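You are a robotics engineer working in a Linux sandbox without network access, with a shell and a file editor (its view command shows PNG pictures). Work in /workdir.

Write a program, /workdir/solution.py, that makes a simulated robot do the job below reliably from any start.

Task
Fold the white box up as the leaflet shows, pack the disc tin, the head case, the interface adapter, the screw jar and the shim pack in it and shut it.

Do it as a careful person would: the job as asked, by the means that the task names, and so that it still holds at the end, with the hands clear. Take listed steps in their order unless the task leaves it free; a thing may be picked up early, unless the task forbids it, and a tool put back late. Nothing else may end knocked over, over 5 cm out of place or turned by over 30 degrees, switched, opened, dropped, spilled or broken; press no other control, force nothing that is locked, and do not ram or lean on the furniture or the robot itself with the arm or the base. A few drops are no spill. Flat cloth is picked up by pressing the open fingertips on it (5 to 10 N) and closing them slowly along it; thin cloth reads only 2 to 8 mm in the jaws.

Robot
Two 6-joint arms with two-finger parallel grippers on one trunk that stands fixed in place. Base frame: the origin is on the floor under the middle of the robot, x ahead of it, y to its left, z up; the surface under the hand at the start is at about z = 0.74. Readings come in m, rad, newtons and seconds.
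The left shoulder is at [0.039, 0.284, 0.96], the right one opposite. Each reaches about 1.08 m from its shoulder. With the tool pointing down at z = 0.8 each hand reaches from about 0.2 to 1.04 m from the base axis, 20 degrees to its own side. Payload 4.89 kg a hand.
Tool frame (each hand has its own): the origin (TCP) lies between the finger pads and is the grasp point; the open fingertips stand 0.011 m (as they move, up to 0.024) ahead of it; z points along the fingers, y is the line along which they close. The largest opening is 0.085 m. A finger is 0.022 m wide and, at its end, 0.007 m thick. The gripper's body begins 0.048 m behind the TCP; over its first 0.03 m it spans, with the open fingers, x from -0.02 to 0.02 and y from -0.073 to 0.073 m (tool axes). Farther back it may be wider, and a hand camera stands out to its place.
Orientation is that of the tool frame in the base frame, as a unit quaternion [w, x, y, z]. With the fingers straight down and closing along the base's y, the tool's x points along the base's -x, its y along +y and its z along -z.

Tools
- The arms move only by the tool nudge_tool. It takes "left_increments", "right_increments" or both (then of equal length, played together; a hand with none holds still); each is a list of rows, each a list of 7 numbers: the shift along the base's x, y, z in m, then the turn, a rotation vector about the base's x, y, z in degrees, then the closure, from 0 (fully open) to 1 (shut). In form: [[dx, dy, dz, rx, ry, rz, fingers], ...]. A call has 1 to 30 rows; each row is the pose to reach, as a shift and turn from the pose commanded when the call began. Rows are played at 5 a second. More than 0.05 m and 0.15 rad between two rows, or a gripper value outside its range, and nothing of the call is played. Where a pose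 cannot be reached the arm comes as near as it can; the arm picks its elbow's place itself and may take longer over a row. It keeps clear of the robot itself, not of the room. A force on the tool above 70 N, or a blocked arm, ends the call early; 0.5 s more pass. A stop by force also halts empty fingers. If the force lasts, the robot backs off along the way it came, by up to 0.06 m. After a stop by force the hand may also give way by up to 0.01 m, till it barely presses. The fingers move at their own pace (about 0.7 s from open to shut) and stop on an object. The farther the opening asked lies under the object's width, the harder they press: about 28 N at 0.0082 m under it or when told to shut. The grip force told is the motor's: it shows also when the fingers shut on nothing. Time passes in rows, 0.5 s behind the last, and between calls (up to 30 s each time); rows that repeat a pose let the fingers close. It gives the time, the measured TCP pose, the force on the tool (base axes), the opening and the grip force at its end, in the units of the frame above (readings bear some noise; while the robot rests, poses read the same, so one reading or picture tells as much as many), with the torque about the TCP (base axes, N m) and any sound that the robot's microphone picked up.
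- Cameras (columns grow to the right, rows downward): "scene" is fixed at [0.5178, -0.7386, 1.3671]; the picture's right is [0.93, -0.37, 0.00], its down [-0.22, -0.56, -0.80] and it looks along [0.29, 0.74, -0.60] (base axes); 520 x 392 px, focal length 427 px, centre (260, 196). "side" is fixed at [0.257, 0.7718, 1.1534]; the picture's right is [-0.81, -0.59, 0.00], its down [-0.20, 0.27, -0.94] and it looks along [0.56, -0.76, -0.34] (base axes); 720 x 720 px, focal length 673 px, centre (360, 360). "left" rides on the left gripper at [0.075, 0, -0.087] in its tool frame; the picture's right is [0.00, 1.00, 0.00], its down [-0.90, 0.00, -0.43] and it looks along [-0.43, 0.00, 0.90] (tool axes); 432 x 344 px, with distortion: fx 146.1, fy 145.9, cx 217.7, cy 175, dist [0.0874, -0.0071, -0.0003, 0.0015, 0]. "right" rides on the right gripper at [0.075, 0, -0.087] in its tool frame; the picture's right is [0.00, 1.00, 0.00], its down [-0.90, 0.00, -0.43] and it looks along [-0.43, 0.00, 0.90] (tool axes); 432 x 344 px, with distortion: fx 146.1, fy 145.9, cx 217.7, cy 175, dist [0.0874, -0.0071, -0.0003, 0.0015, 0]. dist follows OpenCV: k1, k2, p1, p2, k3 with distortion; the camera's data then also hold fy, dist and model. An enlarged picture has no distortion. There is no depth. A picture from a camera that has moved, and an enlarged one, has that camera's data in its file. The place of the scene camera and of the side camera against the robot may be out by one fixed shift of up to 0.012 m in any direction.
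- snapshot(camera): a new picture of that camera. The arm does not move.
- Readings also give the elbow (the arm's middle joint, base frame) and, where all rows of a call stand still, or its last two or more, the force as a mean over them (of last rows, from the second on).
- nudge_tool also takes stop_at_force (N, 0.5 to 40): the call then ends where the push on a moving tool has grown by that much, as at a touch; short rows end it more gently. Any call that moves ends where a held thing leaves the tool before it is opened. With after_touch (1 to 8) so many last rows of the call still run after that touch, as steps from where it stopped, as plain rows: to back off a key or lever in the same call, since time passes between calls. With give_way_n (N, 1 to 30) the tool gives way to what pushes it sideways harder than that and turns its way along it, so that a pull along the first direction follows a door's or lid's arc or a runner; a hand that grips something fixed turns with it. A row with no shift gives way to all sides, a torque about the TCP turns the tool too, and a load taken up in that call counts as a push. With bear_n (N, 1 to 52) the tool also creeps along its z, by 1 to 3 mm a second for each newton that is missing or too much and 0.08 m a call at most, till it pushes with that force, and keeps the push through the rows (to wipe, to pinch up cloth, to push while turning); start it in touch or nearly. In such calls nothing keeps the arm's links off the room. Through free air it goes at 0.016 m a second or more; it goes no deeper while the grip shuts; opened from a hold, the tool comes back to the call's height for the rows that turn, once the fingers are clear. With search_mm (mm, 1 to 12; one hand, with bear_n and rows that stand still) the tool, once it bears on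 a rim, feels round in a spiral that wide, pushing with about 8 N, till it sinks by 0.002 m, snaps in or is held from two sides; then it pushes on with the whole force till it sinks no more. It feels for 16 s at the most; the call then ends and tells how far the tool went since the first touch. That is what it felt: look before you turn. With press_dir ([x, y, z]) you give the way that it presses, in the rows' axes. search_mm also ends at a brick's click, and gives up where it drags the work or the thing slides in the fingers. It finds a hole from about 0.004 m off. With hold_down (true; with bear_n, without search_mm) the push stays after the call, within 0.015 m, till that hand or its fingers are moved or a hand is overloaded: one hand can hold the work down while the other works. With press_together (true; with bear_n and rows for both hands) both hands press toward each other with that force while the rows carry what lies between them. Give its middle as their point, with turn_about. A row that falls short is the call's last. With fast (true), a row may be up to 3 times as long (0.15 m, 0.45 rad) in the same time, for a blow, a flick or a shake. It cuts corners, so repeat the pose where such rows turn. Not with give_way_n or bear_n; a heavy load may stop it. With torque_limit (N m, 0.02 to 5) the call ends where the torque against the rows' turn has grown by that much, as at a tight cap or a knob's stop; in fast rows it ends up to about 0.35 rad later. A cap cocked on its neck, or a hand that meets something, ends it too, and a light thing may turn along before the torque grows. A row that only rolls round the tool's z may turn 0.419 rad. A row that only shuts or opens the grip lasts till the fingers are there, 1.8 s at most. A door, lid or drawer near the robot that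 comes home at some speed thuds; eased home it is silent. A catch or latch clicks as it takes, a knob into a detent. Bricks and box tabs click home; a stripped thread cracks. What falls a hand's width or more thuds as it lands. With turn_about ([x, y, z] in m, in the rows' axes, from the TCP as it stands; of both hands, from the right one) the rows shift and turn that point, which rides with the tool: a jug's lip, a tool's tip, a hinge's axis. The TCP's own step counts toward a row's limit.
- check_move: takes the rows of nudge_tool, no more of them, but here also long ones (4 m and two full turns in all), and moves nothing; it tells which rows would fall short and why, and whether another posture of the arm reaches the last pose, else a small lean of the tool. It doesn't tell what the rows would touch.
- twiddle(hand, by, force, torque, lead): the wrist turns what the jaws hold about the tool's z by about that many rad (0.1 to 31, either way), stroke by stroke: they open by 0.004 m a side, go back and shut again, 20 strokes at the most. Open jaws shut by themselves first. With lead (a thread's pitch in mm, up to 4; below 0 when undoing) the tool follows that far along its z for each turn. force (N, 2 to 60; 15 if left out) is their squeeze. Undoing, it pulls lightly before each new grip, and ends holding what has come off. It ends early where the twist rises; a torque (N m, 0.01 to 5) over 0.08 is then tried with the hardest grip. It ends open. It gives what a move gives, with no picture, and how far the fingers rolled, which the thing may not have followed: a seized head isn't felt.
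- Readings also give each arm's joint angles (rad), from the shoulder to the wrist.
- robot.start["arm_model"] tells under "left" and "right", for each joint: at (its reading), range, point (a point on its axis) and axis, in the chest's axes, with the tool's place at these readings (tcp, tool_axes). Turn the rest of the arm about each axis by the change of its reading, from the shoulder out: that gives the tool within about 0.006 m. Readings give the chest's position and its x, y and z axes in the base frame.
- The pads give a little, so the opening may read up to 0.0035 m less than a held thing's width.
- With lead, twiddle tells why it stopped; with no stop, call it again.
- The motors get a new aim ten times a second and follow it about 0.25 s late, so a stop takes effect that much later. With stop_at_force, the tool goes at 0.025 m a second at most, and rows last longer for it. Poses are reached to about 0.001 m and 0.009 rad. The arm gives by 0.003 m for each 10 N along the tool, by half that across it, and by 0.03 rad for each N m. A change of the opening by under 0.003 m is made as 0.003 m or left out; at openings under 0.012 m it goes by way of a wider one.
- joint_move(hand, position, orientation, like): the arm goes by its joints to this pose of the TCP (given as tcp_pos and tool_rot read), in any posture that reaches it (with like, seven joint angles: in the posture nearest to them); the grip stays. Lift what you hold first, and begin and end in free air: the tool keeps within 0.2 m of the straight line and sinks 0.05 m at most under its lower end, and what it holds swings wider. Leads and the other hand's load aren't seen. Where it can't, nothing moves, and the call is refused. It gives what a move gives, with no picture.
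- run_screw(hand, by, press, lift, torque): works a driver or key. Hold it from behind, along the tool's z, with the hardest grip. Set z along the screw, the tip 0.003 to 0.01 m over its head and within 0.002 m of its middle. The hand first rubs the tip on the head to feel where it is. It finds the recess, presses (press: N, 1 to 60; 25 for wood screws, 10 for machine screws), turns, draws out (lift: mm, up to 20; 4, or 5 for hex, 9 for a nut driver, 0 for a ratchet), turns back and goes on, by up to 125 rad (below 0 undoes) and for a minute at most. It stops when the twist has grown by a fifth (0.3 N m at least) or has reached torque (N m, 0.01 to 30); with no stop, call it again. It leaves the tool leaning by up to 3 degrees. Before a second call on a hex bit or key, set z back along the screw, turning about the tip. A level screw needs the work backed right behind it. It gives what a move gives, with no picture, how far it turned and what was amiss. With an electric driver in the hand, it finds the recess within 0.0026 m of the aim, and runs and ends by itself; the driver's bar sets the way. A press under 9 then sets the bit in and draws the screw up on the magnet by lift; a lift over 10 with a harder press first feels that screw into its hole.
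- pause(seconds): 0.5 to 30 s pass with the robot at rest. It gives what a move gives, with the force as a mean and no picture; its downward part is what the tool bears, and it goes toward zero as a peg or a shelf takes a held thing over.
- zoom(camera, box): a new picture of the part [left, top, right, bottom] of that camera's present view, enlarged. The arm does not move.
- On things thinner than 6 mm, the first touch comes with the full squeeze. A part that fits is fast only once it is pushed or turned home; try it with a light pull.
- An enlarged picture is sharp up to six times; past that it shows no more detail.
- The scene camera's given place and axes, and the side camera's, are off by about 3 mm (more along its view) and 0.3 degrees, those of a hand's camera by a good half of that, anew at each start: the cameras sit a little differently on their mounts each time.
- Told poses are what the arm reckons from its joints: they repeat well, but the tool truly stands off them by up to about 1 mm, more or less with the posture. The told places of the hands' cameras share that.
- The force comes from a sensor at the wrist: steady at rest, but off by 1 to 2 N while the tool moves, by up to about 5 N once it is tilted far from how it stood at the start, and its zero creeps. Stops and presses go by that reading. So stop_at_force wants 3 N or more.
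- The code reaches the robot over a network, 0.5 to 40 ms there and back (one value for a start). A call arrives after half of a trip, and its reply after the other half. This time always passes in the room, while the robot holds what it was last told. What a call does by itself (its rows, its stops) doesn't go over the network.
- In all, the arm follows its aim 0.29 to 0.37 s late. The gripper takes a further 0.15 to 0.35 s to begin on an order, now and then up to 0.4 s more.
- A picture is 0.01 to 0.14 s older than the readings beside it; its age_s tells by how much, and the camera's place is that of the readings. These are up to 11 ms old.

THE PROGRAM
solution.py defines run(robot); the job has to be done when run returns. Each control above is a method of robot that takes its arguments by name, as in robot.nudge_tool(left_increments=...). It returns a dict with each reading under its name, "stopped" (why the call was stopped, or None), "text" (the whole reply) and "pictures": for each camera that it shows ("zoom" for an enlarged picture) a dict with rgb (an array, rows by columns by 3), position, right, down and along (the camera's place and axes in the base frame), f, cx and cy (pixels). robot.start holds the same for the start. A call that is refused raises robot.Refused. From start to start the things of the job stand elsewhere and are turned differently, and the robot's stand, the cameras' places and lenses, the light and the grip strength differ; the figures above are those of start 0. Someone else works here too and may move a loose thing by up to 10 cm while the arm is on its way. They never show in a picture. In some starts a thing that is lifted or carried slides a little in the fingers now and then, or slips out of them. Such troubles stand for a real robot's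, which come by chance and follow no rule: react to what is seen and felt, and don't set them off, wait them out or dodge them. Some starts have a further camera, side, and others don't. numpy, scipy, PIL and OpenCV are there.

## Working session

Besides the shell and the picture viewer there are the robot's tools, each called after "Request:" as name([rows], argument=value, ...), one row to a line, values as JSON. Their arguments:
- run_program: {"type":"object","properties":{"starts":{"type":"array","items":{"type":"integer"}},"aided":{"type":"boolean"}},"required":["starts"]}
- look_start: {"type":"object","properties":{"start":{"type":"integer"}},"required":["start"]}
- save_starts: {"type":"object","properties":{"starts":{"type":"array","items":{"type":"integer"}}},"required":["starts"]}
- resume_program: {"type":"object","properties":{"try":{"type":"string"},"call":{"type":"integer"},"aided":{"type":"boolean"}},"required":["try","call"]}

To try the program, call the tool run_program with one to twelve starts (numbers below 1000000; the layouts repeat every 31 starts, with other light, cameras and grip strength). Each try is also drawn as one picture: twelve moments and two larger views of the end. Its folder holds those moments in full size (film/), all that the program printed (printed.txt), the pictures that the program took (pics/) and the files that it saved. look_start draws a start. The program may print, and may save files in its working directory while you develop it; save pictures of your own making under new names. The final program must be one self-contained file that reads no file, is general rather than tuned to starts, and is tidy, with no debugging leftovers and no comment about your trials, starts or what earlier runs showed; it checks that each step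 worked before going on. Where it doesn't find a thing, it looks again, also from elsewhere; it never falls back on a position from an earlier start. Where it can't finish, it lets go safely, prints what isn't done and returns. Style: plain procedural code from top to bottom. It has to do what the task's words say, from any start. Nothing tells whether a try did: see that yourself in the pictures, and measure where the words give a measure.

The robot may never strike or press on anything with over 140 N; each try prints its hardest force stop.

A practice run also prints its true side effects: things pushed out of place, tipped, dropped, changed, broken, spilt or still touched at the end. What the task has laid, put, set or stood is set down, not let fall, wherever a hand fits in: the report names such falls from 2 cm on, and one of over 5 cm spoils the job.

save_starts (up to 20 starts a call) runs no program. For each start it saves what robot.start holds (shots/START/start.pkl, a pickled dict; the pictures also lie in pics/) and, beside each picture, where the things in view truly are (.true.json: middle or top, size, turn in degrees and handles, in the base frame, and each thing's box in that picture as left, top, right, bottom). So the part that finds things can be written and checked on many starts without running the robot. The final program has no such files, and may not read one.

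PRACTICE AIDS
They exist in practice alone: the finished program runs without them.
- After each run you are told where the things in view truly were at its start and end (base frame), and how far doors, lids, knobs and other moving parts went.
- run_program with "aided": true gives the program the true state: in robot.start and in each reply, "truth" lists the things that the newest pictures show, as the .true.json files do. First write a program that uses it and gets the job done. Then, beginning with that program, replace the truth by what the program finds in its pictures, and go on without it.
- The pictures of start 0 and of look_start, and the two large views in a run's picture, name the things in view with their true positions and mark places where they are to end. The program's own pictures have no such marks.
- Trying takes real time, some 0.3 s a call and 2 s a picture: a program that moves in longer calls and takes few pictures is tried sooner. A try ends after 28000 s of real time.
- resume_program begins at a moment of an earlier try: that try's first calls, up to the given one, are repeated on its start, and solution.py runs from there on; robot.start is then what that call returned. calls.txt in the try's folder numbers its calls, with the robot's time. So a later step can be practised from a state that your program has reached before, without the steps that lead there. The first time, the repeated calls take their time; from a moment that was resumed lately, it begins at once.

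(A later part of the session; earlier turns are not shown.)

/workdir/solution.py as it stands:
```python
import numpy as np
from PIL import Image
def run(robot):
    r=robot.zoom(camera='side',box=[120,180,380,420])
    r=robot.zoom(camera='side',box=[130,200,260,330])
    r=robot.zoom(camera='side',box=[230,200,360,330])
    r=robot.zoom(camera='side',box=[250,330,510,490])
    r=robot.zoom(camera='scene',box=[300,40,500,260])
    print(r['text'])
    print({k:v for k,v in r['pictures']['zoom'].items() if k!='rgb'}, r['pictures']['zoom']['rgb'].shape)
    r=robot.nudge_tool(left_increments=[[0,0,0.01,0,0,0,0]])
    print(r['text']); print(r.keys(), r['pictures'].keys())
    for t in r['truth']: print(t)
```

Request:
run_program(starts=[0], aided=true)

```text
start 0: the program ran to its end; ended at 1 s after 6 calls; force stops 0; side effects: none; picture: runs/003_start0/film.png
truly, at the start (base frame, m): white box middle [0.765, 0.023, 0.741], turned -164.0 degrees; disc tin middle [0.812, 0.448, 0.748], turned -85.0 degrees; white box inside top [0.766, 0.022, 0.743], turned -164.0 degrees; head case middle [0.923, 0.224, 0.749], turned 177.0 degrees; interface adapter middle [0.912, -0.346, 0.748], turned 39.0 degrees; screw jar middle [0.638, -0.291, 0.75], turned -105.0 degrees; shim pack middle [0.779, -0.392, 0.748], turned 102.0 degrees; white box inner wall middle [0.722, 0.172, 0.741], turned to 0.0 degrees (shut 90.0, open 0.0); white box right front ear middle [0.631, 0.091, 0.741], turned to -0.0 degrees (shut 90.0, open 0.0); white box wall top middle [0.73, 0.147, 0.741], turned to -0.0 degrees (shut 90.0, open 0.0); white box front wall middle [0.737, 0.12, 0.741], turned to -0.0 degrees (shut 90.0, open 0.0); white box right side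 middle [0.659, -0.007, 0.741], turned to 0.0 degrees (shut 90.0, open 0.0); white box left front ear middle [0.843, 0.153, 0.741], turned to -0.0 degrees (shut 90.0, open 0.0); white box right lid wing middle [0.725, -0.196, 0.741], turned to 0.0 degrees (shut 90.0, open 0.0); white box left side middle [0.872, 0.054, 0.741], turned to 0.0 degrees (shut 90.0, open 0.0); white box right back ear middle [0.687, -0.104, 0.741], turned to 0.0 degrees (shut 90.0, open 0.0)
truly, at the end (base frame, m): white box middle [0.765, 0.023, 0.741], turned -164.0 degrees; disc tin middle [0.812, 0.448, 0.748], turned -85.0 degrees; white box inside top [0.766, 0.022, 0.743], turned -164.0 degrees; head case middle [0.923, 0.224, 0.749], turned 177.0 degrees; interface adapter middle [0.912, -0.346, 0.748], turned 39.0 degrees; screw jar middle [0.638, -0.291, 0.75], turned -105.0 degrees; shim pack middle [0.779, -0.392, 0.748], turned 102.0 degrees; white box inner wall middle [0.722, 0.172, 0.741], turned to 0.0 degrees (shut 90.0, open 0.0); white box right front ear middle [0.631, 0.091, 0.741], turned to -0.0 degrees (shut 90.0, open 0.0); white box wall top middle [0.73, 0.147, 0.741], turned to -0.0 degrees (shut 90.0, open 0.0); white box front wall middle [0.737, 0.12, 0.741], turned to -0.0 degrees (shut 90.0, open 0.0); white box right side middle [0.659, -0.007, 0.741], turned to 0.0 degrees (shut 90.0, open 0.0); white box left front ear middle [0.843, 0.153, 0.741], turned to -0.0 degrees (shut 90.0, open 0.0); white box right lid wing middle [0.725, -0.196, 0.741], turned to 0.0 degrees (shut 90.0, open 0.0); white box left side middle [0.872, 0.054, 0.741], turned to 0.0 degrees (shut 90.0, open 0.0); white box right back ear middle [0.687, -0.104, 0.741], turned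 to 0.0 degrees (shut 90.0, open 0.0)
truly, parts that move: white box inner wall turns from 90 (shut) to 0 (open) degrees: 0 at the start, 0 to 0 on the way, 0 at the end; white box right front ear turns from 90 (shut) to 0 (open) degrees: -0 at the start, -0 to -0 on the way, -0 at the end; white box wall top turns from 90 (shut) to 0 (open) degrees: -0 at the start, -0 to -0 on the way, -0 at the end; white box front wall turns from 90 (shut) to 0 (open) degrees: -0 at the start, -0 to -0 on the way, -0 at the end; white box right side turns from 90 (shut) to 0 (open) degrees: 0 at the start, 0 to 0 on the way, 0 at the end; white box left front ear turns from 90 (shut) to 0 (open) degrees: -0 at the start, -0 to -0 on the way, -0 at the end; white box right lid wing turns from 90 (shut) to 0 (open) degrees: 0 at the start, 0 to 0 on the way, 0 at the end; white box left side turns from 90 (shut) to 0 (open) degrees: 0 at the start, 0 to 0 on the way, 0 at the end
me': 'white box inside', 'top': [0.766, 0.022, 0.743], 'size': [0.146, 0.116], 'yaw': -164.0}
{'name': 'head case', 'centre': [0.923, 0.224, 0.749], 'size': [0.048, 0.036, 0.018], 'yaw': 177.0, 'tilt': 0, 'foot_top_z': [0.74, 0.758]}
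{'name': 'interface adapter', 'centre': [0.912, -0.346, 0.748], 'size': [0.051, 0.032, 0.016], 'yaw': 39.0, 'tilt': 0, 'foot_top_z': [0.74, 0.756]}
{'name': 'screw jar', 'centre': [0.638, -0.291, 0.75], 'size': [0.032, 0.032, 0.021], 'yaw': -105.0, 'tilt': 0, 'foot_top_z': [0.74, 0.761]}
{'name': 'shim pack', 'centre': [0.779, -0.392, 0.748], 'size': [0.042, 0.024, 0.016], 'yaw': 102.0, 'tilt': 0, 'foot_top_z': [0.74, 0.756]}
{'name': 'white box inner wall', 'centre': [0.722, 0.172, 0.741], 'handles': [[0.718, 0.187, 0.741]], 'moves': 'turns', 'axis': [0.96, 0.28, 0.0], 'pivot': [0.729, 0.15, 0.741], 'now': 0.0, 'shut_open': [90.0, 0.0]}
{'name': 'white box right front ear', 'centre': [0.631, 0.091, 0.741], 'handles': [[0.629, 0.114, 0.741]], 'moves': 'turns', 'axis': [0.96, 0.28, 0.0], 'pivot': [0.638, 0.063, 0.741], 'now': -0.0, 'shut_open': [90.0, 0.0]}
{'name': 'white box wall top', 'centre': [0.73, 0.147, 0.741], 'moves': 'turns', 'axis': [0.96, 0.28, 0.0], 'pivot': [0.731, 0.143, 0.741], 'now': -0.0, 'shut_open': [90.0, 0.0]}
{'name': 'white box front wall', 'centre': [0.737, 0.12, 0.741], 'moves': 'turns', 'axis': [0.96, 0.28, 0.0], 'pivot': [0.744, 0.097, 0.741], 'now': -0.0, 'shut_open': [90.0, 0.0]}
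{'name': 'white box right side', 'centre': [0.659, -0.007, 0.741], 'moves': 'turns', 'axis': [-0.28, 0.96, 0.0], 'pivot': [0.682, -0.001, 0.741], 'now': 0.0, 'shut_open': [90.0, 0.0]}
{'name': 'white box left front ear', 'centre': [0.843, 0.153, 0.741], 'handles': [[0.827, 0.172, 0.741]], 'moves': 'turns', 'axis': [0.96, 0.28, 0.0], 'pivot': [0.852, 0.125, 0.741], 'now': -0.0, 'shut_open': [90.0, 0.0]}
{'name': 'white box right lid wing', 'centre': [0.725, -0.196, 0.741], 'handles': [[0.715, -0.21, 0.741]], 'moves': 'turns', 'axis': [-0.28, 0.96, 0.0], 'pivot': [0.742, -0.188, 0.741], 'now': 0.0, 'shut_open': [90.0, 0.0]}
{'name': 'white box left side', 'centre': [0.872, 0.054, 0.741], 'moves': 'turns', 'axis': [0.28, -0.96, 0.0], 'pivot': [0.849, 0.048, 0.741], 'now': 0.0, 'shut_open': [90.0, 0.0]}
{'name': 'white box right back ear', 'centre': [0.687, -0.104, 0.741], 'handles': [[0.697, -0.122, 0.741]], 'moves': 'turns', 'axis': [-0.96, -0.28, 0.0], 'pivot': [0.679, -0.078, 0.741], 'now': 0.0, 'shut_open': [90.0, 0.0]}
```

```bash
cd /workdir; ls -R runs | head -50; cat runs/003_start0/printed.txt | head -60; cat runs/003_start0/calls.txt
```

```text
runs:
003_start0

runs/003_start0:
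calls.txt
film
film.png
pics
printed.txt
solution.py

runs/003_start0/film:
00_0s.png
01_0s.png
02_0s.png
03_0s.png
04_0s.png
05_0s.png
06_1s.png
07_1s.png
08_1s.png
09_1s.png
10_1s.png
11_1s.png

runs/003_start0/pics:
000_left.json
000_left.png
000_right.json
000_right.png
000_scene.json
000_scene.png
000_side.json
000_side.png
001_zoom.json
001_zoom.png
002_zoom.json
002_zoom.png
003_zoom.json
003_zoom.png
004_zoom.json
004_zoom.png
005_zoom.json
005_zoom.png
1.78 times; it has an f, cx and cy of its own
{'position': array([ 0.5178, -0.7386,  1.3671]), 'right': array([ 0.9294, -0.3691,  0.    ]), 'down': array([-0.2225, -0.5602, -0.7979]), 'along': array([ 0.2945,  0.7416, -0.6027]), 'f': 761.1, 'cx': 56.7, 'cy': 278.0, 'age_s': 0.098} (392, 520, 3)
time_s: 1.2
left_tcp_pos: [0.6296, 0.1977, 1.0094]
left_tool_rot: [0.001, 0.0, 1.0, 0.0]
left_ft_force: [0.3, -0.4, -0.6]
left_moment: [0.07, 0.04, -0.01]
left_opening: 0.0853
left_grip_force: 0.0
left_joint angles: [0.152, 0.29, 0.0, 1.581, 1.873, 1.571, 0.152]
left_elbow: [0.1788, 0.3951, 1.3669]
right_tcp_pos: [0.6096, -0.3235, 1.0725]
right_tool_rot: [0.001, 0.0, 1.0, 0.0]
right_ft_force: [0.1, 0.3, 0.2]
right_moment: [-0.04, 0.02, 0.01]
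right_opening: 0.0853
right_grip_force: 0.1
right_joint angles: [-0.068, 0.131, 0.0, 1.613, 1.744, 1.571, -0.07]
right_elbow: [0.1161, -0.417, 1.381]
left joints allow a turn about the tool's z of: [3.142, -2.793]
chest position: [-0.0001, -0.0001, 0.9601]
chest axes: [[1.0, 0.0, 0.0], [0.0, 1.0, 0.0], [0.0, 0.0, 1.0]]
dict_keys(['stopped', 'text', 'time_s', 'left_tcp_pos', 'left_tool_rot', 'left_ft_force', 'left_moment', 'left_opening', 'left_grip_force', 'left_joint angles', 'left_elbow', 'right_tcp_pos', 'right_tool_rot', 'right_ft_force', 'right_moment', 'right_opening', 'right_grip_force', 'right_joint angles', 'right_elbow', "left joints allow a turn about the tool's z of", 'chest position', 'chest axes', 'truth', 'pictures']) dict_keys([])
{'name': 'white box', 'centre': [0.765, 0.023, 0.741], 'size': [0.173, 0.153, 0.003], 'yaw': -164.0, 'tilt': 0, 'foot_top_z': [0.74, 0.743]}
{'name': 'disc tin', 'centre': [0.812, 0.448, 0.748], 'size': [0.053, 0.053, 0.017], 'yaw': -85.0, 'tilt': 0, 'foot_top_z': [0.74, 0.757]}
{'name': 'white box inside', 'top': [0.766, 0.022, 0.743], 'size': [0.146, 0.116], 'yaw': -164.0}
{'name': 'head case', 'centre': [0.923, 0.224, 0.749], 'size': [0.048, 0.036, 0.018], 'yaw': 177.0, 'tilt': 0, 'foot_top_z': [0.74, 0.758]}
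{'name': 'interface adapter', 'centre': [0.912, -0.346, 0.748], 'size': [0.051, 0.032, 0.016], 'yaw': 39.0, 'tilt': 0, 'foot_top_z': [0.74, 0.756]}
{'name': 'screw jar', 'centre': [0.638, -0.291, 0.75], 'size': [0.032, 0.032, 0.021], 'yaw': -105.0, 'tilt': 0, 'foot_top_z': [0.74, 0.761]}
{'name': 'shim pack', 'centre': [0.779, -0.392, 0.748], 'size': [0.042, 0.024, 0.016], 'yaw': 102.0, 'tilt': 0, 'foot_top_z': [0.74, 0.756]}
{'name': 'white box inner wall', 'centre': [0.722, 0.172, 0.741], 'handles': [[0.718, 0.187, 0.741]], 'moves': 'turns', 'axis': [0.96, 0.28, 0.0], 'pivot': [0.729, 0.15, 0.741], 'now': 0.0, 'shut_open': [90.0, 0.0]}
{'name': 'white box right front ear', 'centre': [0.631, 0.091, 0.741], 'handles': [[0.629, 0.114, 0.741]], 'moves': 'turns', 'axis': [0.96, 0.28, 0.0], 'pivot': [0.638, 0.063, 0.741], 'now': -0.0, 'shut_open': [90.0, 0.0]}
{'name': 'white box wall top', 'centre': [0.73, 0.147, 0.741], 'moves': 'turns', 'axis': [0.96, 0.28, 0.0], 'pivot': [0.731, 0.143, 0.741], 'now': -0.0, 'shut_open': [90.0, 0.0]}
{'name': 'white box front wall', 'centre': [0.737, 0.12, 0.741], 'moves': 'turns', 'axis': [0.96, 0.28, 0.0], 'pivot': [0.744, 0.097, 0.741], 'now': -0.0, 'shut_open': [90.0, 0.0]}
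{'name': 'white box right side', 'centre': [0.659, -0.007, 0.741], 'moves': 'turns', 'axis': [-0.28, 0.96, 0.0], 'pivot': [0.682, -0.001, 0.741], 'now': 0.0, 'shut_open': [90.0, 0.0]}
{'name': 'white box left front ear', 'centre': [0.843, 0.153, 0.741], 'handles': [[0.827, 0.172, 0.741]], 'moves': 'turns', 'axis': [0.96, 0.28, 0.0], 'pivot': [0.852, 0.125, 0.741], 'now': -0.0, 'shut_open': [90.0, 0.0]}
{'name': 'white box right lid wing', 'centre': [0.725, -0.196, 0.741], 'handles': [[0.715, -0.21, 0.741]], 'moves': 'turns', 'axis': [-0.28, 0.96, 0.0], 'pivot': [0.742, -0.188, 0.741], 'now': 0.0, 'shut_open': [90.0, 0.0]}
{'name': 'white box left side', 'centre': [0.872, 0.054, 0.741], 'moves': 'turns', 'axis': [0.28, -0.96, 0.0], 'pivot': [0.849, 0.048, 0.741], 'now': 0.0, 'shut_open': [90.0, 0.0]}
{'name': 'white box right back ear', 'centre': [0.687, -0.104, 0.741], 'handles': [[0.697, -0.122, 0.741]], 'moves': 'turns', 'axis': [-0.96, -0.28, 0.0], 'pivot': [0.679, -0.078, 0.741], 'now': 0.0, 'shut_open': [90.0, 0.0]}
1 0.1 s zoom
2 0.1 s zoom
3 0.2 s zoom
4 0.2 s zoom
5 0.3 s zoom
6 1.2 s nudge_tool
```

View /workdir/sheet0.png

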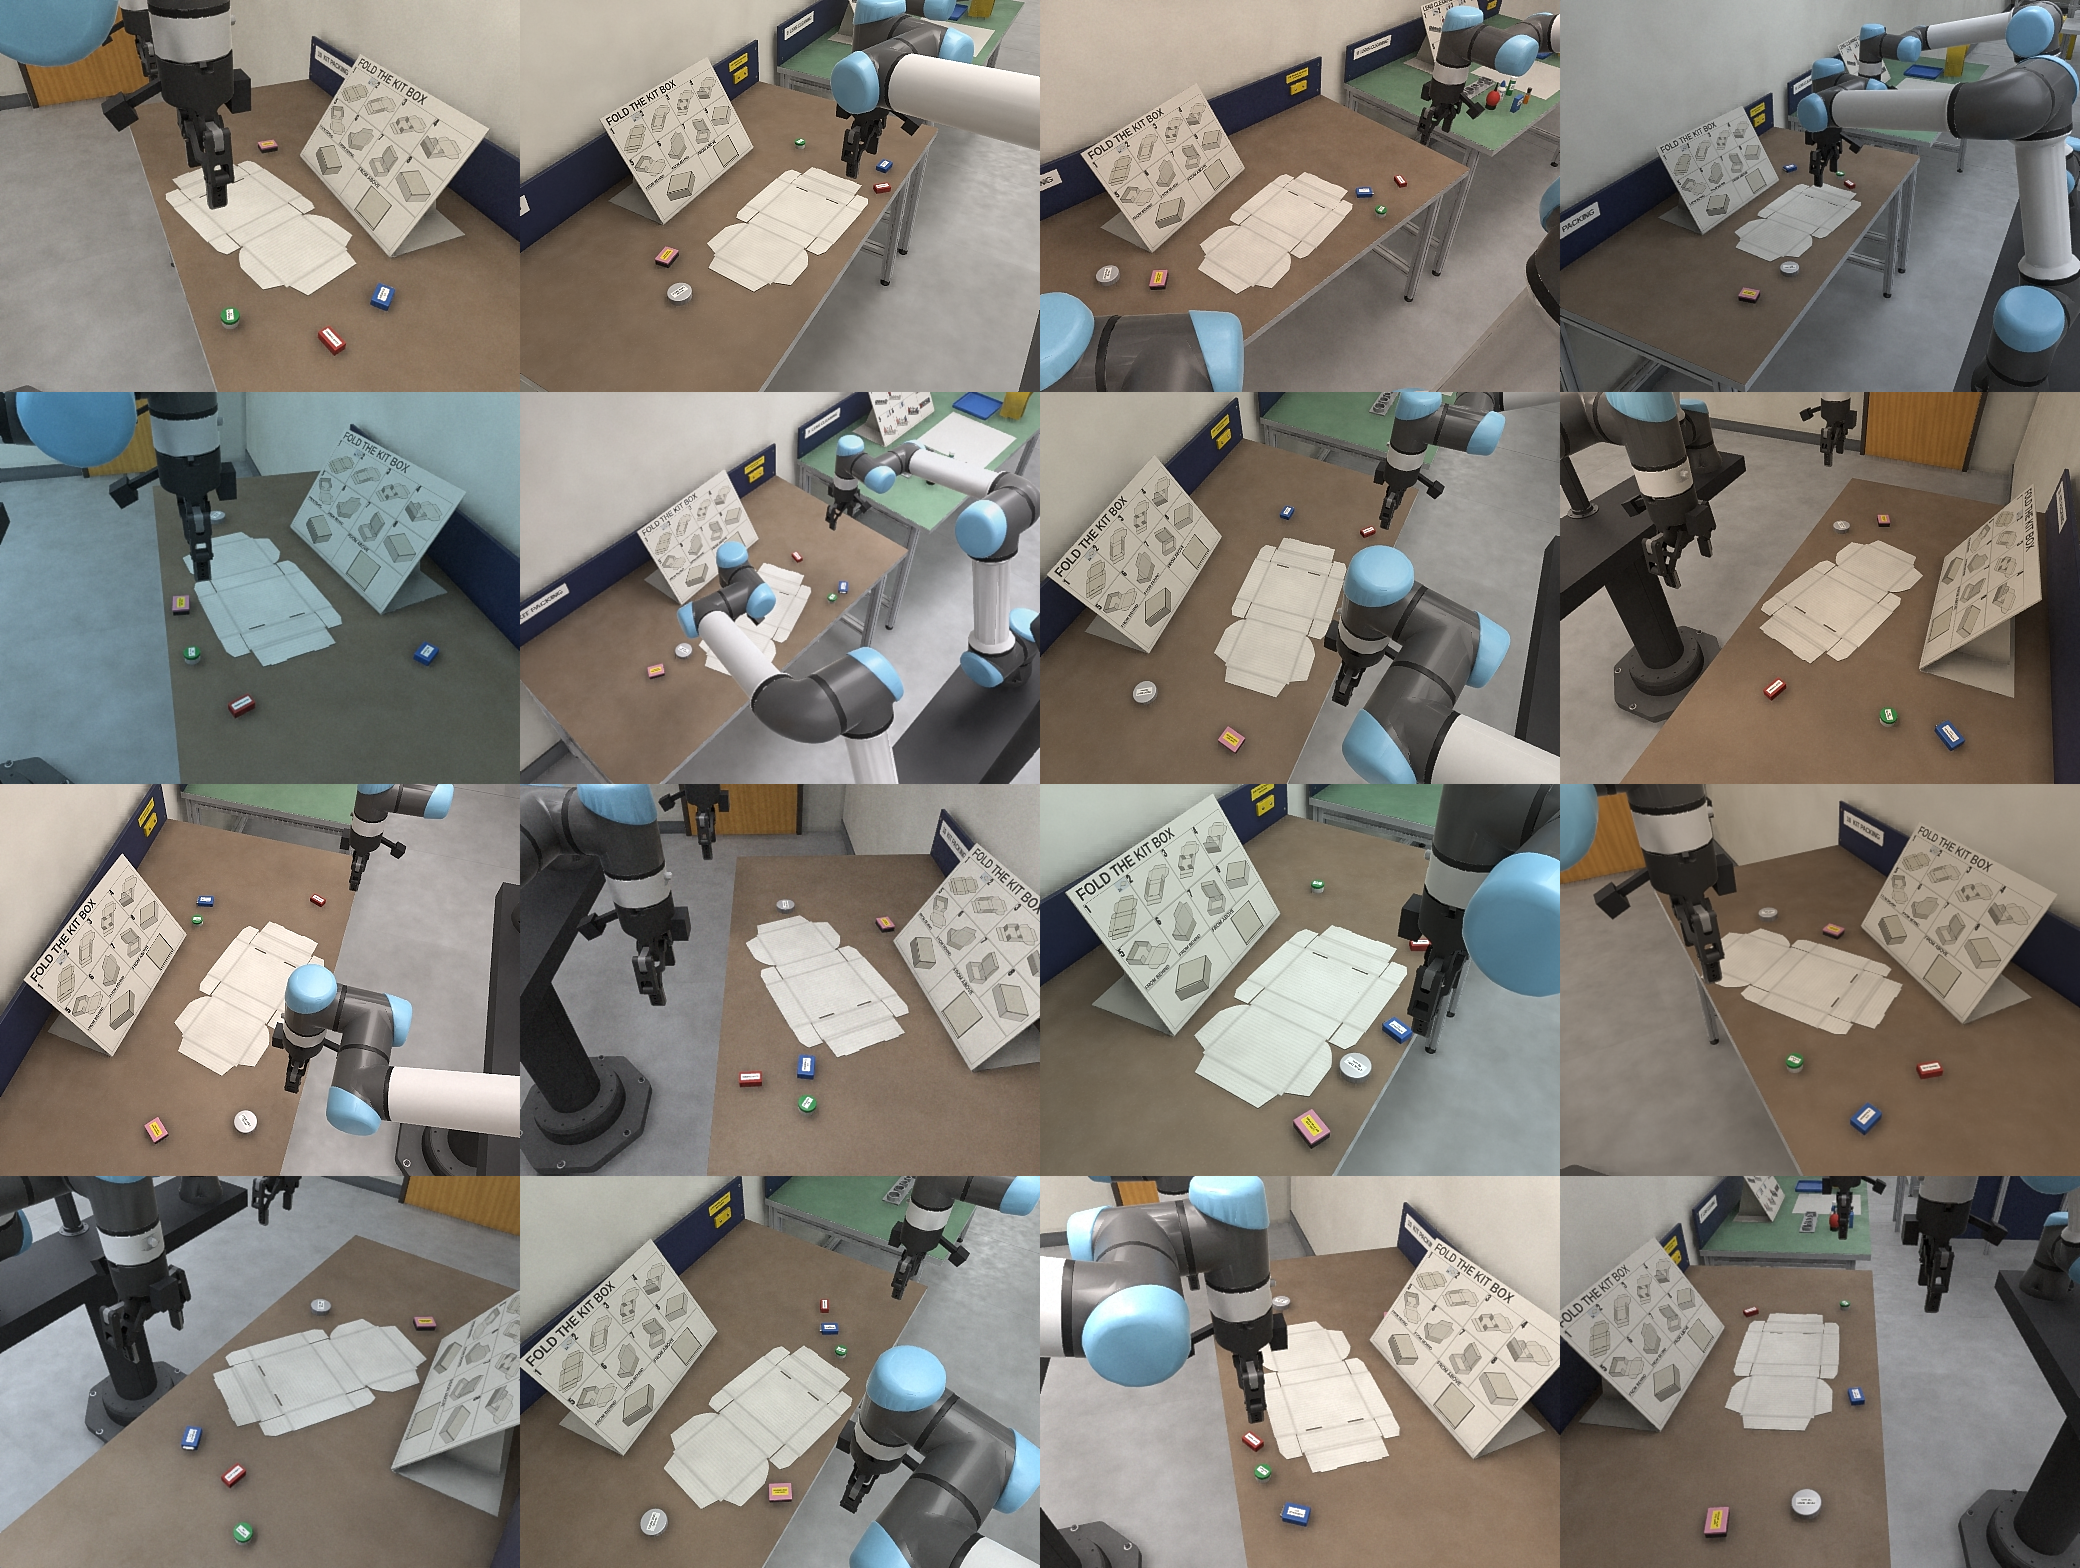

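View /workdir/runs/003_start0/pics/001_zoom.png

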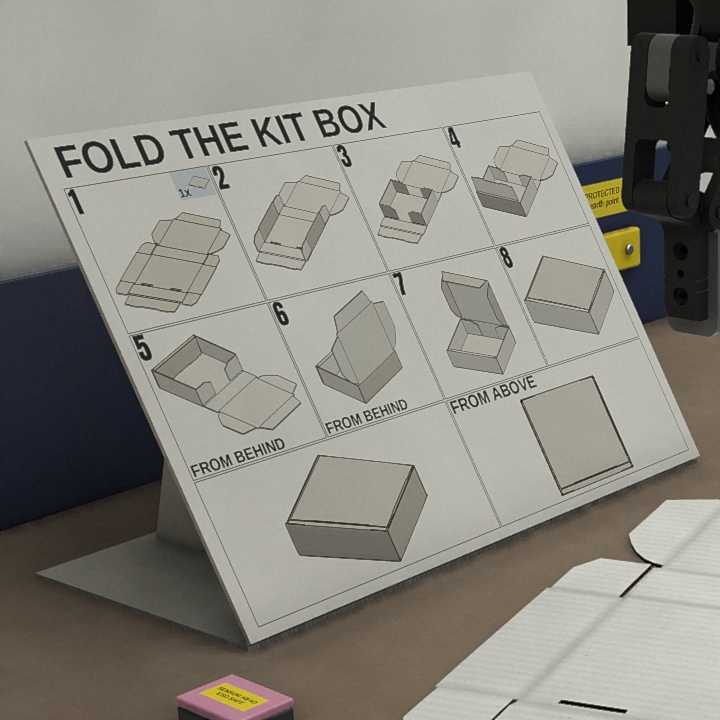

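View /workdir/runs/003_start0/pics/002_zoom.png

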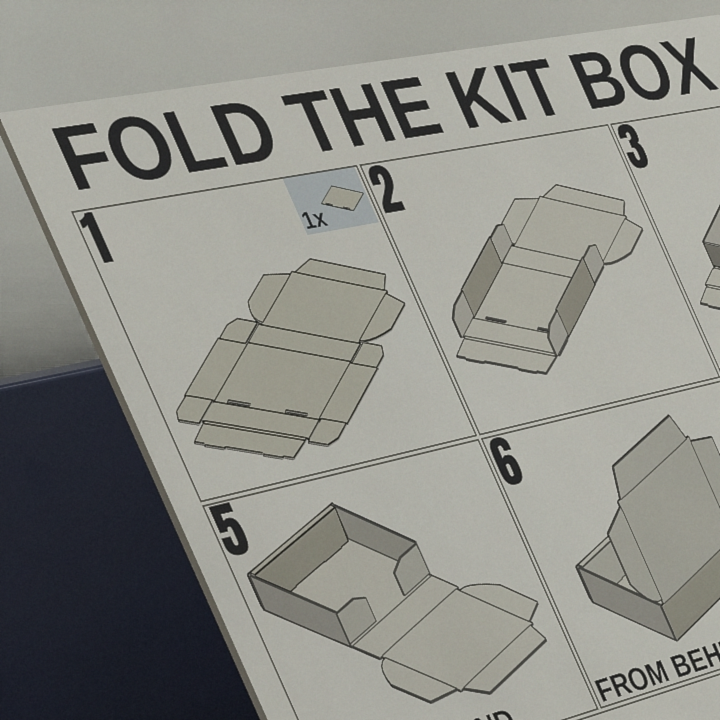

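View /workdir/runs/003_start0/pics/003_zoom.png

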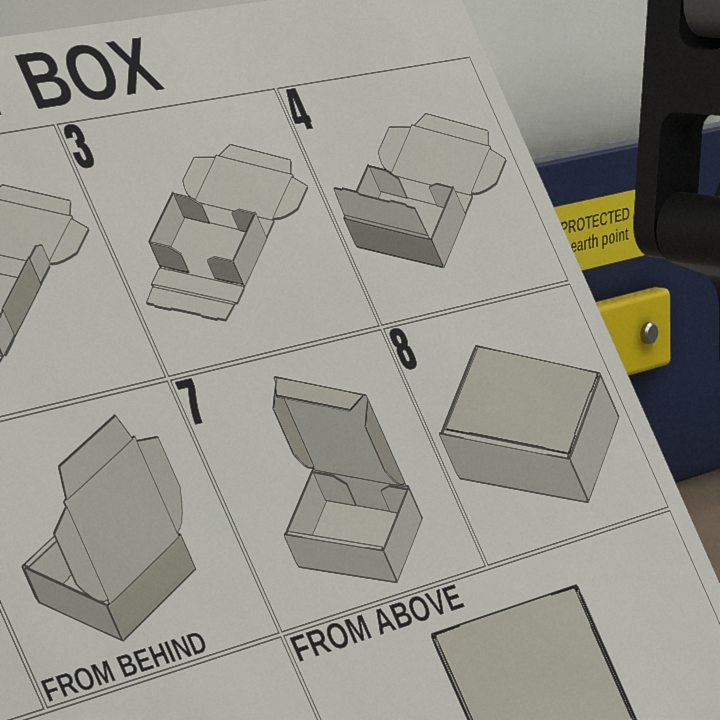

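View /workdir/runs/003_start0/pics/004_zoom.png

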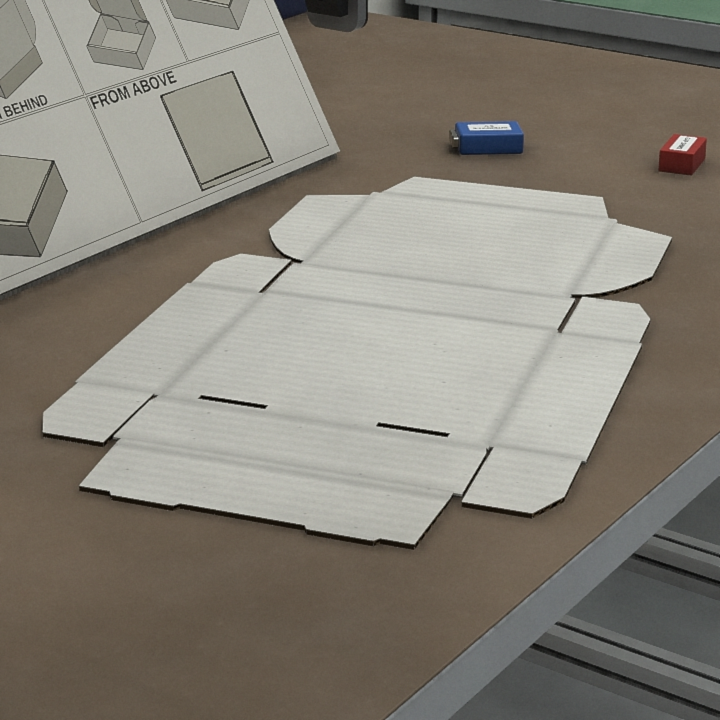

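```bash
cd /workdir; cat > geo.py <<'E'
import json,glob,pickle,os
import numpy as np
from collections import defaultdict
A=defaultdict(list)
for s in range(31):
    T={}
    for f in glob.glob(f'shots/{s}/pics/*.true.json'):
        for t in json.load(open(f))['things']: T[t['name']]=t
    b=T['white box']; c=np.array(b['centre']); a=np.radians(b['yaw'])
    R=np.array([[np.cos(a),-np.sin(a),0],[np.sin(a),np.cos(a),0],[0,0,1]])
    for n,t in T.items():
        if n.startswith('white box '):
            for k in ('centre','pivot','top'):
                if k in t: A[n,k].append(R.T@(np.array(t[k])-c))
            if 'handles' in t: A[n,'h'].append(R.T@(np.array(t['handles'][0])-c))
            if 'axis' in t: A[n,'axis'].append(R.T@(np.array(t['axis'])))
for k in sorted(A): print(k,len(A[k]),np.round(np.mean(A[k],0)*1000,1),np.round(np.std(A[k],0)*1000,1))
for s in range(31):
    d=pickle.load(open(f'shots/{s}/start.pkl','rb'))
    print(s,[(n,np.round(p['position'],2).tolist(),p['f'],p['rgb'].shape[:2]) for n,p in d['pictures'].items() if n in('scene','side')],d['pictures']['left']['f'],d['pictures']['left']['rgb'].shape[:2],np.round(d['arm_model']['left']['point'][0],3),np.round(d['arm_model']['right']['point'][0],3))
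E
python3 geo.py; pip list 2>/dev/null | head -60
```

```text
('white box back wall', 'axis') 17 [999.9   2.2   0. ] [2.3 4.3 0. ]
('white box back wall', 'centre') 17 [ -0.3 100.7   0. ] [0.7 0.4 0. ]
('white box back wall', 'pivot') 17 [-0.1 76.5  0. ] [0.6 0.4 0. ]
('white box front wall', 'axis') 20 [-1000.     -1.4     0. ] [2.  5.3 0. ]
('white box front wall', 'centre') 20 [ 1.000e-01 -1.009e+02  0.000e+00] [0.6 0.4 0. ]
('white box front wall', 'pivot') 20 [  0.1 -76.8   0. ] [0.5 0.4 0. ]
('white box inner wall', 'axis') 23 [-1000.1    -1.9     0. ] [2. 5. 0.]
('white box inner wall', 'centre') 23 [   0.3 -155.3    0. ] [0.7 0.4 0. ]
('white box inner wall', 'h') 23 [   0.4 -170.8    0. ] [0.8 0.5 0. ]
('white box inner wall', 'pivot') 23 [   0.2 -131.5    0. ] [0.7 0.4 0. ]
('white box inside', 'top') 31 [0.  1.6 2. ] [0.4 0.5 0. ]
('white box left back ear', 'axis') 28 [999.9   2.2   0. ] [2.2 4.4 0. ]
('white box left back ear', 'centre') 28 [-110.8   99.8    0. ] [0.5 0.5 0. ]
('white box left back ear', 'h') 28 [-101.1  120.5    0. ] [0.7 0.5 0. ]
('white box left back ear', 'pivot') 28 [-111.4   72.8    0. ] [0.5 0.5 0. ]
('white box left front ear', 'axis') 29 [-999.8   -2.     0. ] [2.1 4.9 0. ]
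('white box left front ear', 'centre') 29 [-110.3 -102.7    0. ] [0.6 0.5 0. ]
('white box left front ear', 'h') 29 [-100.5 -125.5    0. ] [0.6 0.5 0. ]
('white box left front ear', 'pivot') 29 [-111.1  -73.5    0. ] [0.5 0.5 0. ]
('white box left lid wing', 'axis') 27 [ -1.9 999.8   0. ] [4.3 2.3 0. ]
('white box left lid wing', 'centre') 27 [-100.7  199.     0. ] [1.  0.6 0. ]
('white box left lid wing', 'h') 27 [-114.3  210.     0. ] [1.  0.6 0. ]
('white box left lid wing', 'pivot') 27 [-82.4 196.2   0. ] [0.9 0.5 0. ]
('white box left side', 'axis') 26 [  -2.1 1000.2    0. ] [5.  2.1 0. ]
('white box left side', 'centre') 26 [-110.7   -0.3    0. ] [0.4 0.5 0. ]
('white box left side', 'pivot') 26 [-86.4  -0.2   0. ] [0.5 0.5 0. ]
('white box lid', 'axis') 25 [999.8   1.2   0. ] [2.4 4.6 0. ]
('white box lid', 'centre') 25 [ -0.2 196.3   0. ] [0.9 0.4 0. ]
('white box lid', 'pivot') 25 [-1.000e-01  1.245e+02  0.000e+00] [0.7 0.4 0. ]
('white box lid flap', 'axis') 23 [999.5   1.1   0. ] [2.2 4.7 0. ]
('white box lid flap', 'centre') 23 [ -0.3 287.2   0. ] [1.1 0.4 0. ]
('white box lid flap', 'h') 23 [ -0.3 299.5   0. ] [1.2 0.3 0. ]
('white box lid flap', 'pivot') 23 [ -0.3 267.6   0. ] [1.1 0.4 0. ]
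('white box right back ear', 'axis') 10 [999.8  -1.9   0. ] [2.3 5.6 0. ]
('white box right back ear', 'centre') 10 [110.7 100.3   0. ] [0.7 0.7 0. ]
('white box right back ear', 'h') 10 [106.3 120.5   0. ] [0.8 0.6 0. ]
('white box right back ear', 'pivot') 10 [111.2  73.2   0. ] [0.6 0.6 0. ]
('white box right front ear', 'axis') 8 [-9.996e+02  7.000e-01  0.000e+00] [1.9 6.2 0. ]
('white box right front ear', 'centre') 8 [ 110.5 -102.6    0. ] [0.7 0.7 0. ]
('white box right front ear', 'h') 8 [ 106.1 -125.2    0. ] [0.8 0.6 0. ]
('white box right front ear', 'pivot') 8 [111.1 -73.4   0. ] [0.4 0.6 0. ]
('white box right lid wing', 'axis') 12 [-3.000e-01 -9.993e+02  0.000e+00] [6.3 2.4 0. ]
('white box right lid wing', 'centre') 12 [100.3 199.3   0. ] [1.1 0.6 0. ]
('white box right lid wing', 'h') 12 [114.  210.3   0. ] [1.  0.7 0. ]
('white box right lid wing', 'pivot') 12 [ 82.  196.3   0. ] [1.1 0.5 0. ]
('white box right side', 'axis') 4 [   -4.6 -1001.2     0. ] [5.9 2.2 0. ]
('white box right side', 'centre') 4 [110.8  -0.6   0. ] [0.4 0.5 0. ]
('white box right side', 'pivot') 4 [86.6 -0.1  0. ] [0.2 0.4 0. ]
('white box wall top', 'axis') 24 [-999.9   -2.2    0. ] [2.  5.1 0. ]
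('white box wall top', 'centre') 24 [   0.3 -128.2    0. ] [0.7 0.4 0. ]
('white box wall top', 'pivot') 24 [   0.3 -124.7    0. ] [0.6 0.4 0. ]
0 [('scene', [0.52, -0.74, 1.37], 427.1, (392, 520)), ('side', [0.26, 0.77, 1.15], 673.1, (720, 720))] 146.1 (344, 432) [0.06 0.42 0.  ] [ 0.06 -0.42  0.  ]
1 [('scene', [0.26, 0.92, 1.64], 538.5, (392, 520)), ('side', [0.21, -0.73, 1.13], 794.8, (720, 720))] 146.1 (344, 432) [0.06 0.42 0.  ] [ 0.06 -0.42  0.  ]
2 [('scene', [0.1, 0.6, 1.62], 446.1, (392, 520)), ('side', [0.6, -0.93, 1.22], 792.6, (720, 720))] 146.1 (344, 432) [0.06 0.42 0.  ] [ 0.06 -0.42  0.  ]
3 [('scene', [0.08, 1.27, 1.69], 538.5, (392, 520)), ('side', [0.14, -0.64, 1.05], 767.7, (720, 720))] 146.1 (344, 432) [0.06 0.42 0.  ] [ 0.06 -0.42  0.  ]
4 [('scene', [0.62, -0.73, 1.39], 442.7, (392, 520)), ('side', [0.04, 0.65, 1.07], 611.7, (720, 720))] 146.1 (344, 432) [0.06 0.42 0.  ] [ 0.06 -0.42  0.  ]
5 [('scene', [-0.04, 0.71, 2.21], 538.5, (392, 520)), ('side', [0.31, -0.83, 1.18], 799.7, (720, 720))] 146.1 (344, 432) [0.06 0.42 0.  ] [ 0.06 -0.42  0.  ]
6 [('scene', [0.49, 0.5, 1.67], 405.1, (392, 520)), ('side', [0.18, -0.76, 1.09], 753.3, (720, 720))] 146.1 (344, 432) [0.06 0.42 0.  ] [ 0.06 -0.42  0.  ]
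7 [('scene', [1.0, -0.7, 1.44], 388.9, (392, 520)), ('side', [0.36, 0.75, 1.27], 786.3, (720, 720))] 146.1 (344, 432) [0.06 0.42 0.  ] [ 0.06 -0.42  0.  ]
8 [('scene', [0.53, 0.74, 1.97], 533.2, (392, 520)), ('side', [0.34, 0.85, 1.14], 653.2, (720, 720))] 146.1 (344, 432) [0.06 0.42 0.  ] [ 0.06 -0.42  0.  ]
9 [('scene', [0.68, -0.85, 1.42], 422.0, (392, 520)), ('side', [0.24, 0.61, 1.09], 641.4, (720, 720))] 146.1 (344, 432) [0.06 0.42 0.  ] [ 0.06 -0.42  0.  ]
10 [('scene', [0.43, 0.66, 1.45], 513.7, (392, 520)), ('side', [-0.06, 0.94, 1.2], 989.1, (720, 720))] 146.1 (344, 432) [0.06 0.42 0.  ] [ 0.06 -0.42  0.  ]
11 [('scene', [0.45, -0.79, 1.39], 439.7, (392, 520)), ('side', [0.25, 1.41, 1.28], 989.1, (720, 720))] 146.1 (344, 432) [0.06 0.42 0.  ] [ 0.06 -0.42  0.  ]
12 [('scene', [1.13, -0.66, 1.48], 436.1, (392, 520)), ('side', [0.27, -0.77, 1.18], 809.4, (720, 720))] 146.1 (344, 432) [0.06 0.42 0.  ] [ 0.06 -0.42  0.  ]
13 [('scene', [0.5, 0.48, 1.62], 416.6, (392, 520)), ('side', [0.21, 1.06, 1.26], 989.1, (720, 720))] 146.1 (344, 432) [0.06 0.42 0.  ] [ 0.06 -0.42  0.  ]
14 [('scene', [0.59, -0.7, 1.48], 439.2, (392, 520)), ('side', [0.34, 0.8, 1.25], 645.1, (720, 720))] 146.1 (344, 432) [0.06 0.42 0.  ] [ 0.06 -0.42  0.  ]
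15 [('scene', [0.67, 0.79, 1.4], 410.9, (392, 520)), ('side', [0.01, 0.96, 1.38], 989.1, (720, 720))] 146.1 (344, 432) [0.06 0.42 0.  ] [ 0.06 -0.42  0.  ]
16 [('scene', [0.33, -0.82, 2.07], 538.5, (392, 520)), ('side', [0.41, 0.88, 1.24], 855.6, (720, 720))] 146.1 (344, 432) [0.06 0.42 0.  ] [ 0.06 -0.42  0.  ]
17 [('scene', [1.13, -0.73, 1.43], 513.6, (392, 520)), ('side', [0.42, 0.74, 1.13], 608.2, (720, 720))] 146.1 (344, 432) [0.06 0.42 0.  ] [ 0.06 -0.42  0.  ]
18 [('scene', [0.4, 0.58, 1.44], 388.9, (392, 520)), ('side', [0.36, -1.08, 1.33], 979.2, (720, 720))] 146.1 (344, 432) [0.06 0.42 0.  ] [ 0.06 -0.42  0.  ]
19 [('scene', [1.16, 0.49, 1.52], 370.0, (392, 520)), ('side', [0.21, 0.65, 1.04], 647.7, (720, 720))] 146.1 (344, 432) [0.06 0.42 0.  ] [ 0.06 -0.42  0.  ]
20 [('scene', [0.42, -0.32, 1.62], 451.3, (392, 520)), ('side', [0.5, 0.92, 1.06], 740.8, (720, 720))] 146.1 (344, 432) [0.06 0.42 0.  ] [ 0.06 -0.42  0.  ]
21 [('scene', [0.64, 0.5, 1.63], 366.7, (392, 520)), ('side', [0.24, 1.06, 1.26], 902.2, (720, 720))] 146.1 (344, 432) [0.06 0.42 0.  ] [ 0.06 -0.42  0.  ]
22 [('scene', [0.83, -0.6, 1.59], 404.6, (392, 520)), ('side', [0.32, 1.09, 1.33], 989.1, (720, 720))] 146.1 (344, 432) [0.06 0.42 0.  ] [ 0.06 -0.42  0.  ]
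23 [('scene', [1.06, -0.52, 1.57], 381.1, (392, 520)), ('side', [0.24, 1.08, 1.15], 929.6, (720, 720))] 146.1 (344, 432) [0.06 0.42 0.  ] [ 0.06 -0.42  0.  ]
24 [('scene', [0.45, -0.86, 1.81], 538.5, (392, 520)), ('side', [0.55, 0.83, 1.1], 783.1, (720, 720))] 146.1 (344, 432) [0.06 0.42 0.  ] [ 0.06 -0.42  0.  ]
25 [('scene', [0.52, 0.73, 1.4], 415.3, (392, 520)), ('side', [0.38, -0.79, 1.09], 635.8, (720, 720))] 146.1 (344, 432) [0.06 0.42 0.  ] [ 0.06 -0.42  0.  ]
26 [('scene', [0.53, 0.62, 1.34], 451.1, (392, 520)), ('side', [0.35, -0.85, 1.12], 882.7, (720, 720))] 146.1 (344, 432) [0.06 0.42 0.  ] [ 0.06 -0.42  0.  ]
27 [('scene', [0.78, 0.71, 1.57], 389.1, (392, 520)), ('side', [0.19, 0.78, 1.07], 605.5, (720, 720))] 146.1 (344, 432) [0.06 0.42 0.  ] [ 0.06 -0.42  0.  ]
28 [('scene', [0.19, 1.04, 1.66], 538.5, (392, 520)), ('side', [0.47, 1.0, 1.12], 671.9, (720, 720))] 146.1 (344, 432) [0.06 0.42 0.  ] [ 0.06 -0.42  0.  ]
29 [('scene', [0.69, 0.51, 1.6], 400.2, (392, 520)), ('side', [0.27, 0.63, 1.2], 619.7, (720, 720))] 146.1 (344, 432) [0.06 0.42 0.  ] [ 0.06 -0.42  0.  ]
30 [('scene', [0.5, -0.87, 1.39], 443.8, (392, 520)), ('side', [0.06, 0.57, 1.25], 659.9, (720, 720))] 146.1 (344, 432) [0.06 0.42 0.  ] [ 0.06 -0.42  0.  ]
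```

```bash
mkdir -p /workdir/dev; cd /workdir/dev; cat > lib0.py <<'E'
import numpy as np, cv2, time
from scipy.spatial.transform import Rotation as Rot
HANDS=('left','right')
S={}
def quatR(q): return Rot.from_quat([q[1],q[2],q[3],q[0]]).as_matrix()
def Rquat(R):
    q=Rot.from_matrix(R).as_quat(); return [float(q[3]),float(q[0]),float(q[1]),float(q[2])]
def rv(v): return Rot.from_rotvec(np.asarray(v,float)).as_matrix()
def Rx(a): return rv([np.radians(a),0,0])
def Ry(a): return rv([0,np.radians(a),0])
def Rz(a): return rv([0,0,np.radians(a)])
DOWN=np.diag([-1.,1,-1])
def init(robot):
    S['robot']=robot; S['r']=robot.start; S['cmd']={}; S['grip']={}; S['truth']={}; S['n']=0
    for h in HANDS:
        S['cmd'][h]=pose(h); S['grip'][h]=float(np.clip(1-robot.start[h+'_opening']/0.085,0,1))
    note(robot.start)
def note(r):
    S['n']+=1
    if 'left_tcp_pos' in r: S['r']=r
    for t in r.get('truth',[]): S['truth'][t['name']]=t
    return r
def pose(h):
    r=S['r']; return np.array(r[h+'_tcp_pos'],float),quatR(r[h+'_tool_rot'])
def force(h): return np.array(S['r'][h+'_ft_force'],float)
def sync(h): S['cmd'][h]=pose(h)
def play(paths,v=0.03,w=0.12,**kw):
    """paths: hand -> list of (p,R,grip) waypoints (equal length)"""
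    hs=list(paths); n=len(paths[hs[0]]); rows={h:[] for h in hs}
    prev={h:(*S['cmd'][h],S['grip'][h]) for h in hs}
    for i in range(n):
        k=1; nxt={}
        for h in hs:
            p,R,g=paths[h][i]
            p=prev[h][0] if p is None else np.asarray(p,float); R=prev[h][1] if R is None else R; g=prev[h][2] if g is None else g
            nxt[h]=(p,R,g)
            k=max(k,int(np.ceil(np.linalg.norm(p-prev[h][0])/v-1e-6)),int(np.ceil(Rot.from_matrix(R@prev[h][1].T).magnitude()/w-1e-6)))
        for h in hs:
            d=Rot.from_matrix(nxt[h][1]@prev[h][1].T).as_rotvec()
            for j in range(1,k+1):
                t=j/k; rows[h].append((prev[h][0]+t*(nxt[h][0]-prev[h][0]),rv(d*t)@prev[h][1],nxt[h][2]))
        prev=nxt
    N=len(rows[hs[0]]); i=0
    while i<N:
        m=min(30,N-i)
        args={}
        while True:
            if all(Rot.from_matrix(x[1]@S['cmd'][h][1].T).magnitude()<2.9 for h in hs for x in rows[h][i:i+m]): break
            m-=1
        for h in hs:
            p0,R0=S['cmd'][h]
            args[h+'_increments']=[[*map(float,p-p0),*map(float,np.degrees(Rot.from_matrix(R@R0.T).as_rotvec())),float(g)] for p,R,g in rows[h][i:i+m]]
        r=note(S['robot'].nudge_tool(**args,**kw))
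        for h in hs:
            S['cmd'][h]=rows[h][i+m-1][:2]; S['grip'][h]=rows[h][i+m-1][2]
        extra=[l for l in r['text'].split('\n') if not l.startswith(('time_s','left_','right_','chest','left joints','right joints'))]
        if r['stopped'] or extra: print('  #',S['n']-1,r['stopped'],extra)
        if r['stopped'] or 'bear_n' in kw:
            for h in hs: sync(h)
            if r['stopped']: return r
        i+=m
    return r
def move(h,p=None,R=None,g=None,**kw): return play({h:[(p,R,g)]},**kw)
def snap(c): return note(S['robot'].snapshot(camera=c))['pictures'][c]
def zoom(c,box): return note(S['robot'].zoom(camera=c,box=[int(b) for b in box]))['pictures']['zoom']
def project(pic,P):
    d=np.asarray(P,float)-pic['position']; z=d@pic['along']; x=d@pic['right']/z; y=d@pic['down']/z
    if pic.get('dist') is not None:
        k1,k2,p1,p2,k3=pic['dist']; r2=x*x+y*y; s=1+k1*r2+k2*r2**2+k3*r2**3
        x,y=x*s+2*p1*x*y+p2*(r2+2*x*x),y*s+p1*(r2+2*y*y)+2*p2*x*y
    return np.stack([pic['f']*x+pic['cx'],pic.get('fy',pic['f'])*y+pic['cy']],-1)
def zoomat(c,P,size):
    pic={k:np.array(v) if isinstance(v,list) else v for k,v in S['cams'][c].items()}
    u=project(pic,P); r=size/2*pic['f']/np.linalg.norm(np.asarray(P)-pic['position']); H,W=pic['rgb'].shape[:2]
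    return zoom(c,[max(0,u[0]-r*W/H),max(0,u[1]-r),min(W,u[0]+r*W/H),min(H,u[1]+r)])
def boxframe():
    b=S['truth']['white box']; c=np.array(b['centre'],float); c[2]=0.74
    return c,Rz(b['yaw'])
def angles():
    T=S['truth']; b=T['white box']
    return str((b['centre'],b['yaw'],b['tilt']))+' '+', '.join('%s %.0f'%(n[10:],t['now']) for n,t in T.items() if 'now' in t and abs(t['now'])>0.9)
E
cat > e1.py <<'E'
def run(robot):
    init(robot); S['cams']=robot.start['pictures']
    c,Rb=boxframe()
    move('right',[0.6,-0.4,1.0],DOWN,1)
    for dy in (0.19,0.0,-0.1):
        R=Rb@Ry(25.5)@DOWN
        cam=c+Rb@[0,dy,0.40]
        move('left',cam-R@[0.075,0,-0.087],R,0)
        zoom('left',[217-75,175-60,217+75,175+60])
    move('left',[0.7,0.2,0.9],DOWN,0)
    move('right',[0.7,-0.2,0.9],Rz(-45)@DOWN,1)
    zoomat('side',[0.7,-0.2,0.97],0.26)
    move('right',None,Rz(45)@DOWN,1)
    zoomat('side',[0.7,-0.2,0.97],0.26)
    move('right',None,None,0)
    zoomat('side',[0.7,-0.2,0.97],0.26)
    print(S['r']['text'])
E
cat > /workdir/mk.sh <<'E'
#!/bin/bash
cd /workdir/dev; cat "$@" > ../solution.py; python3 -m py_compile ../solution.py
E
chmod +x /workdir/mk.sh; /workdir/mk.sh lib0.py e1.py
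```

```text
(no output)
```

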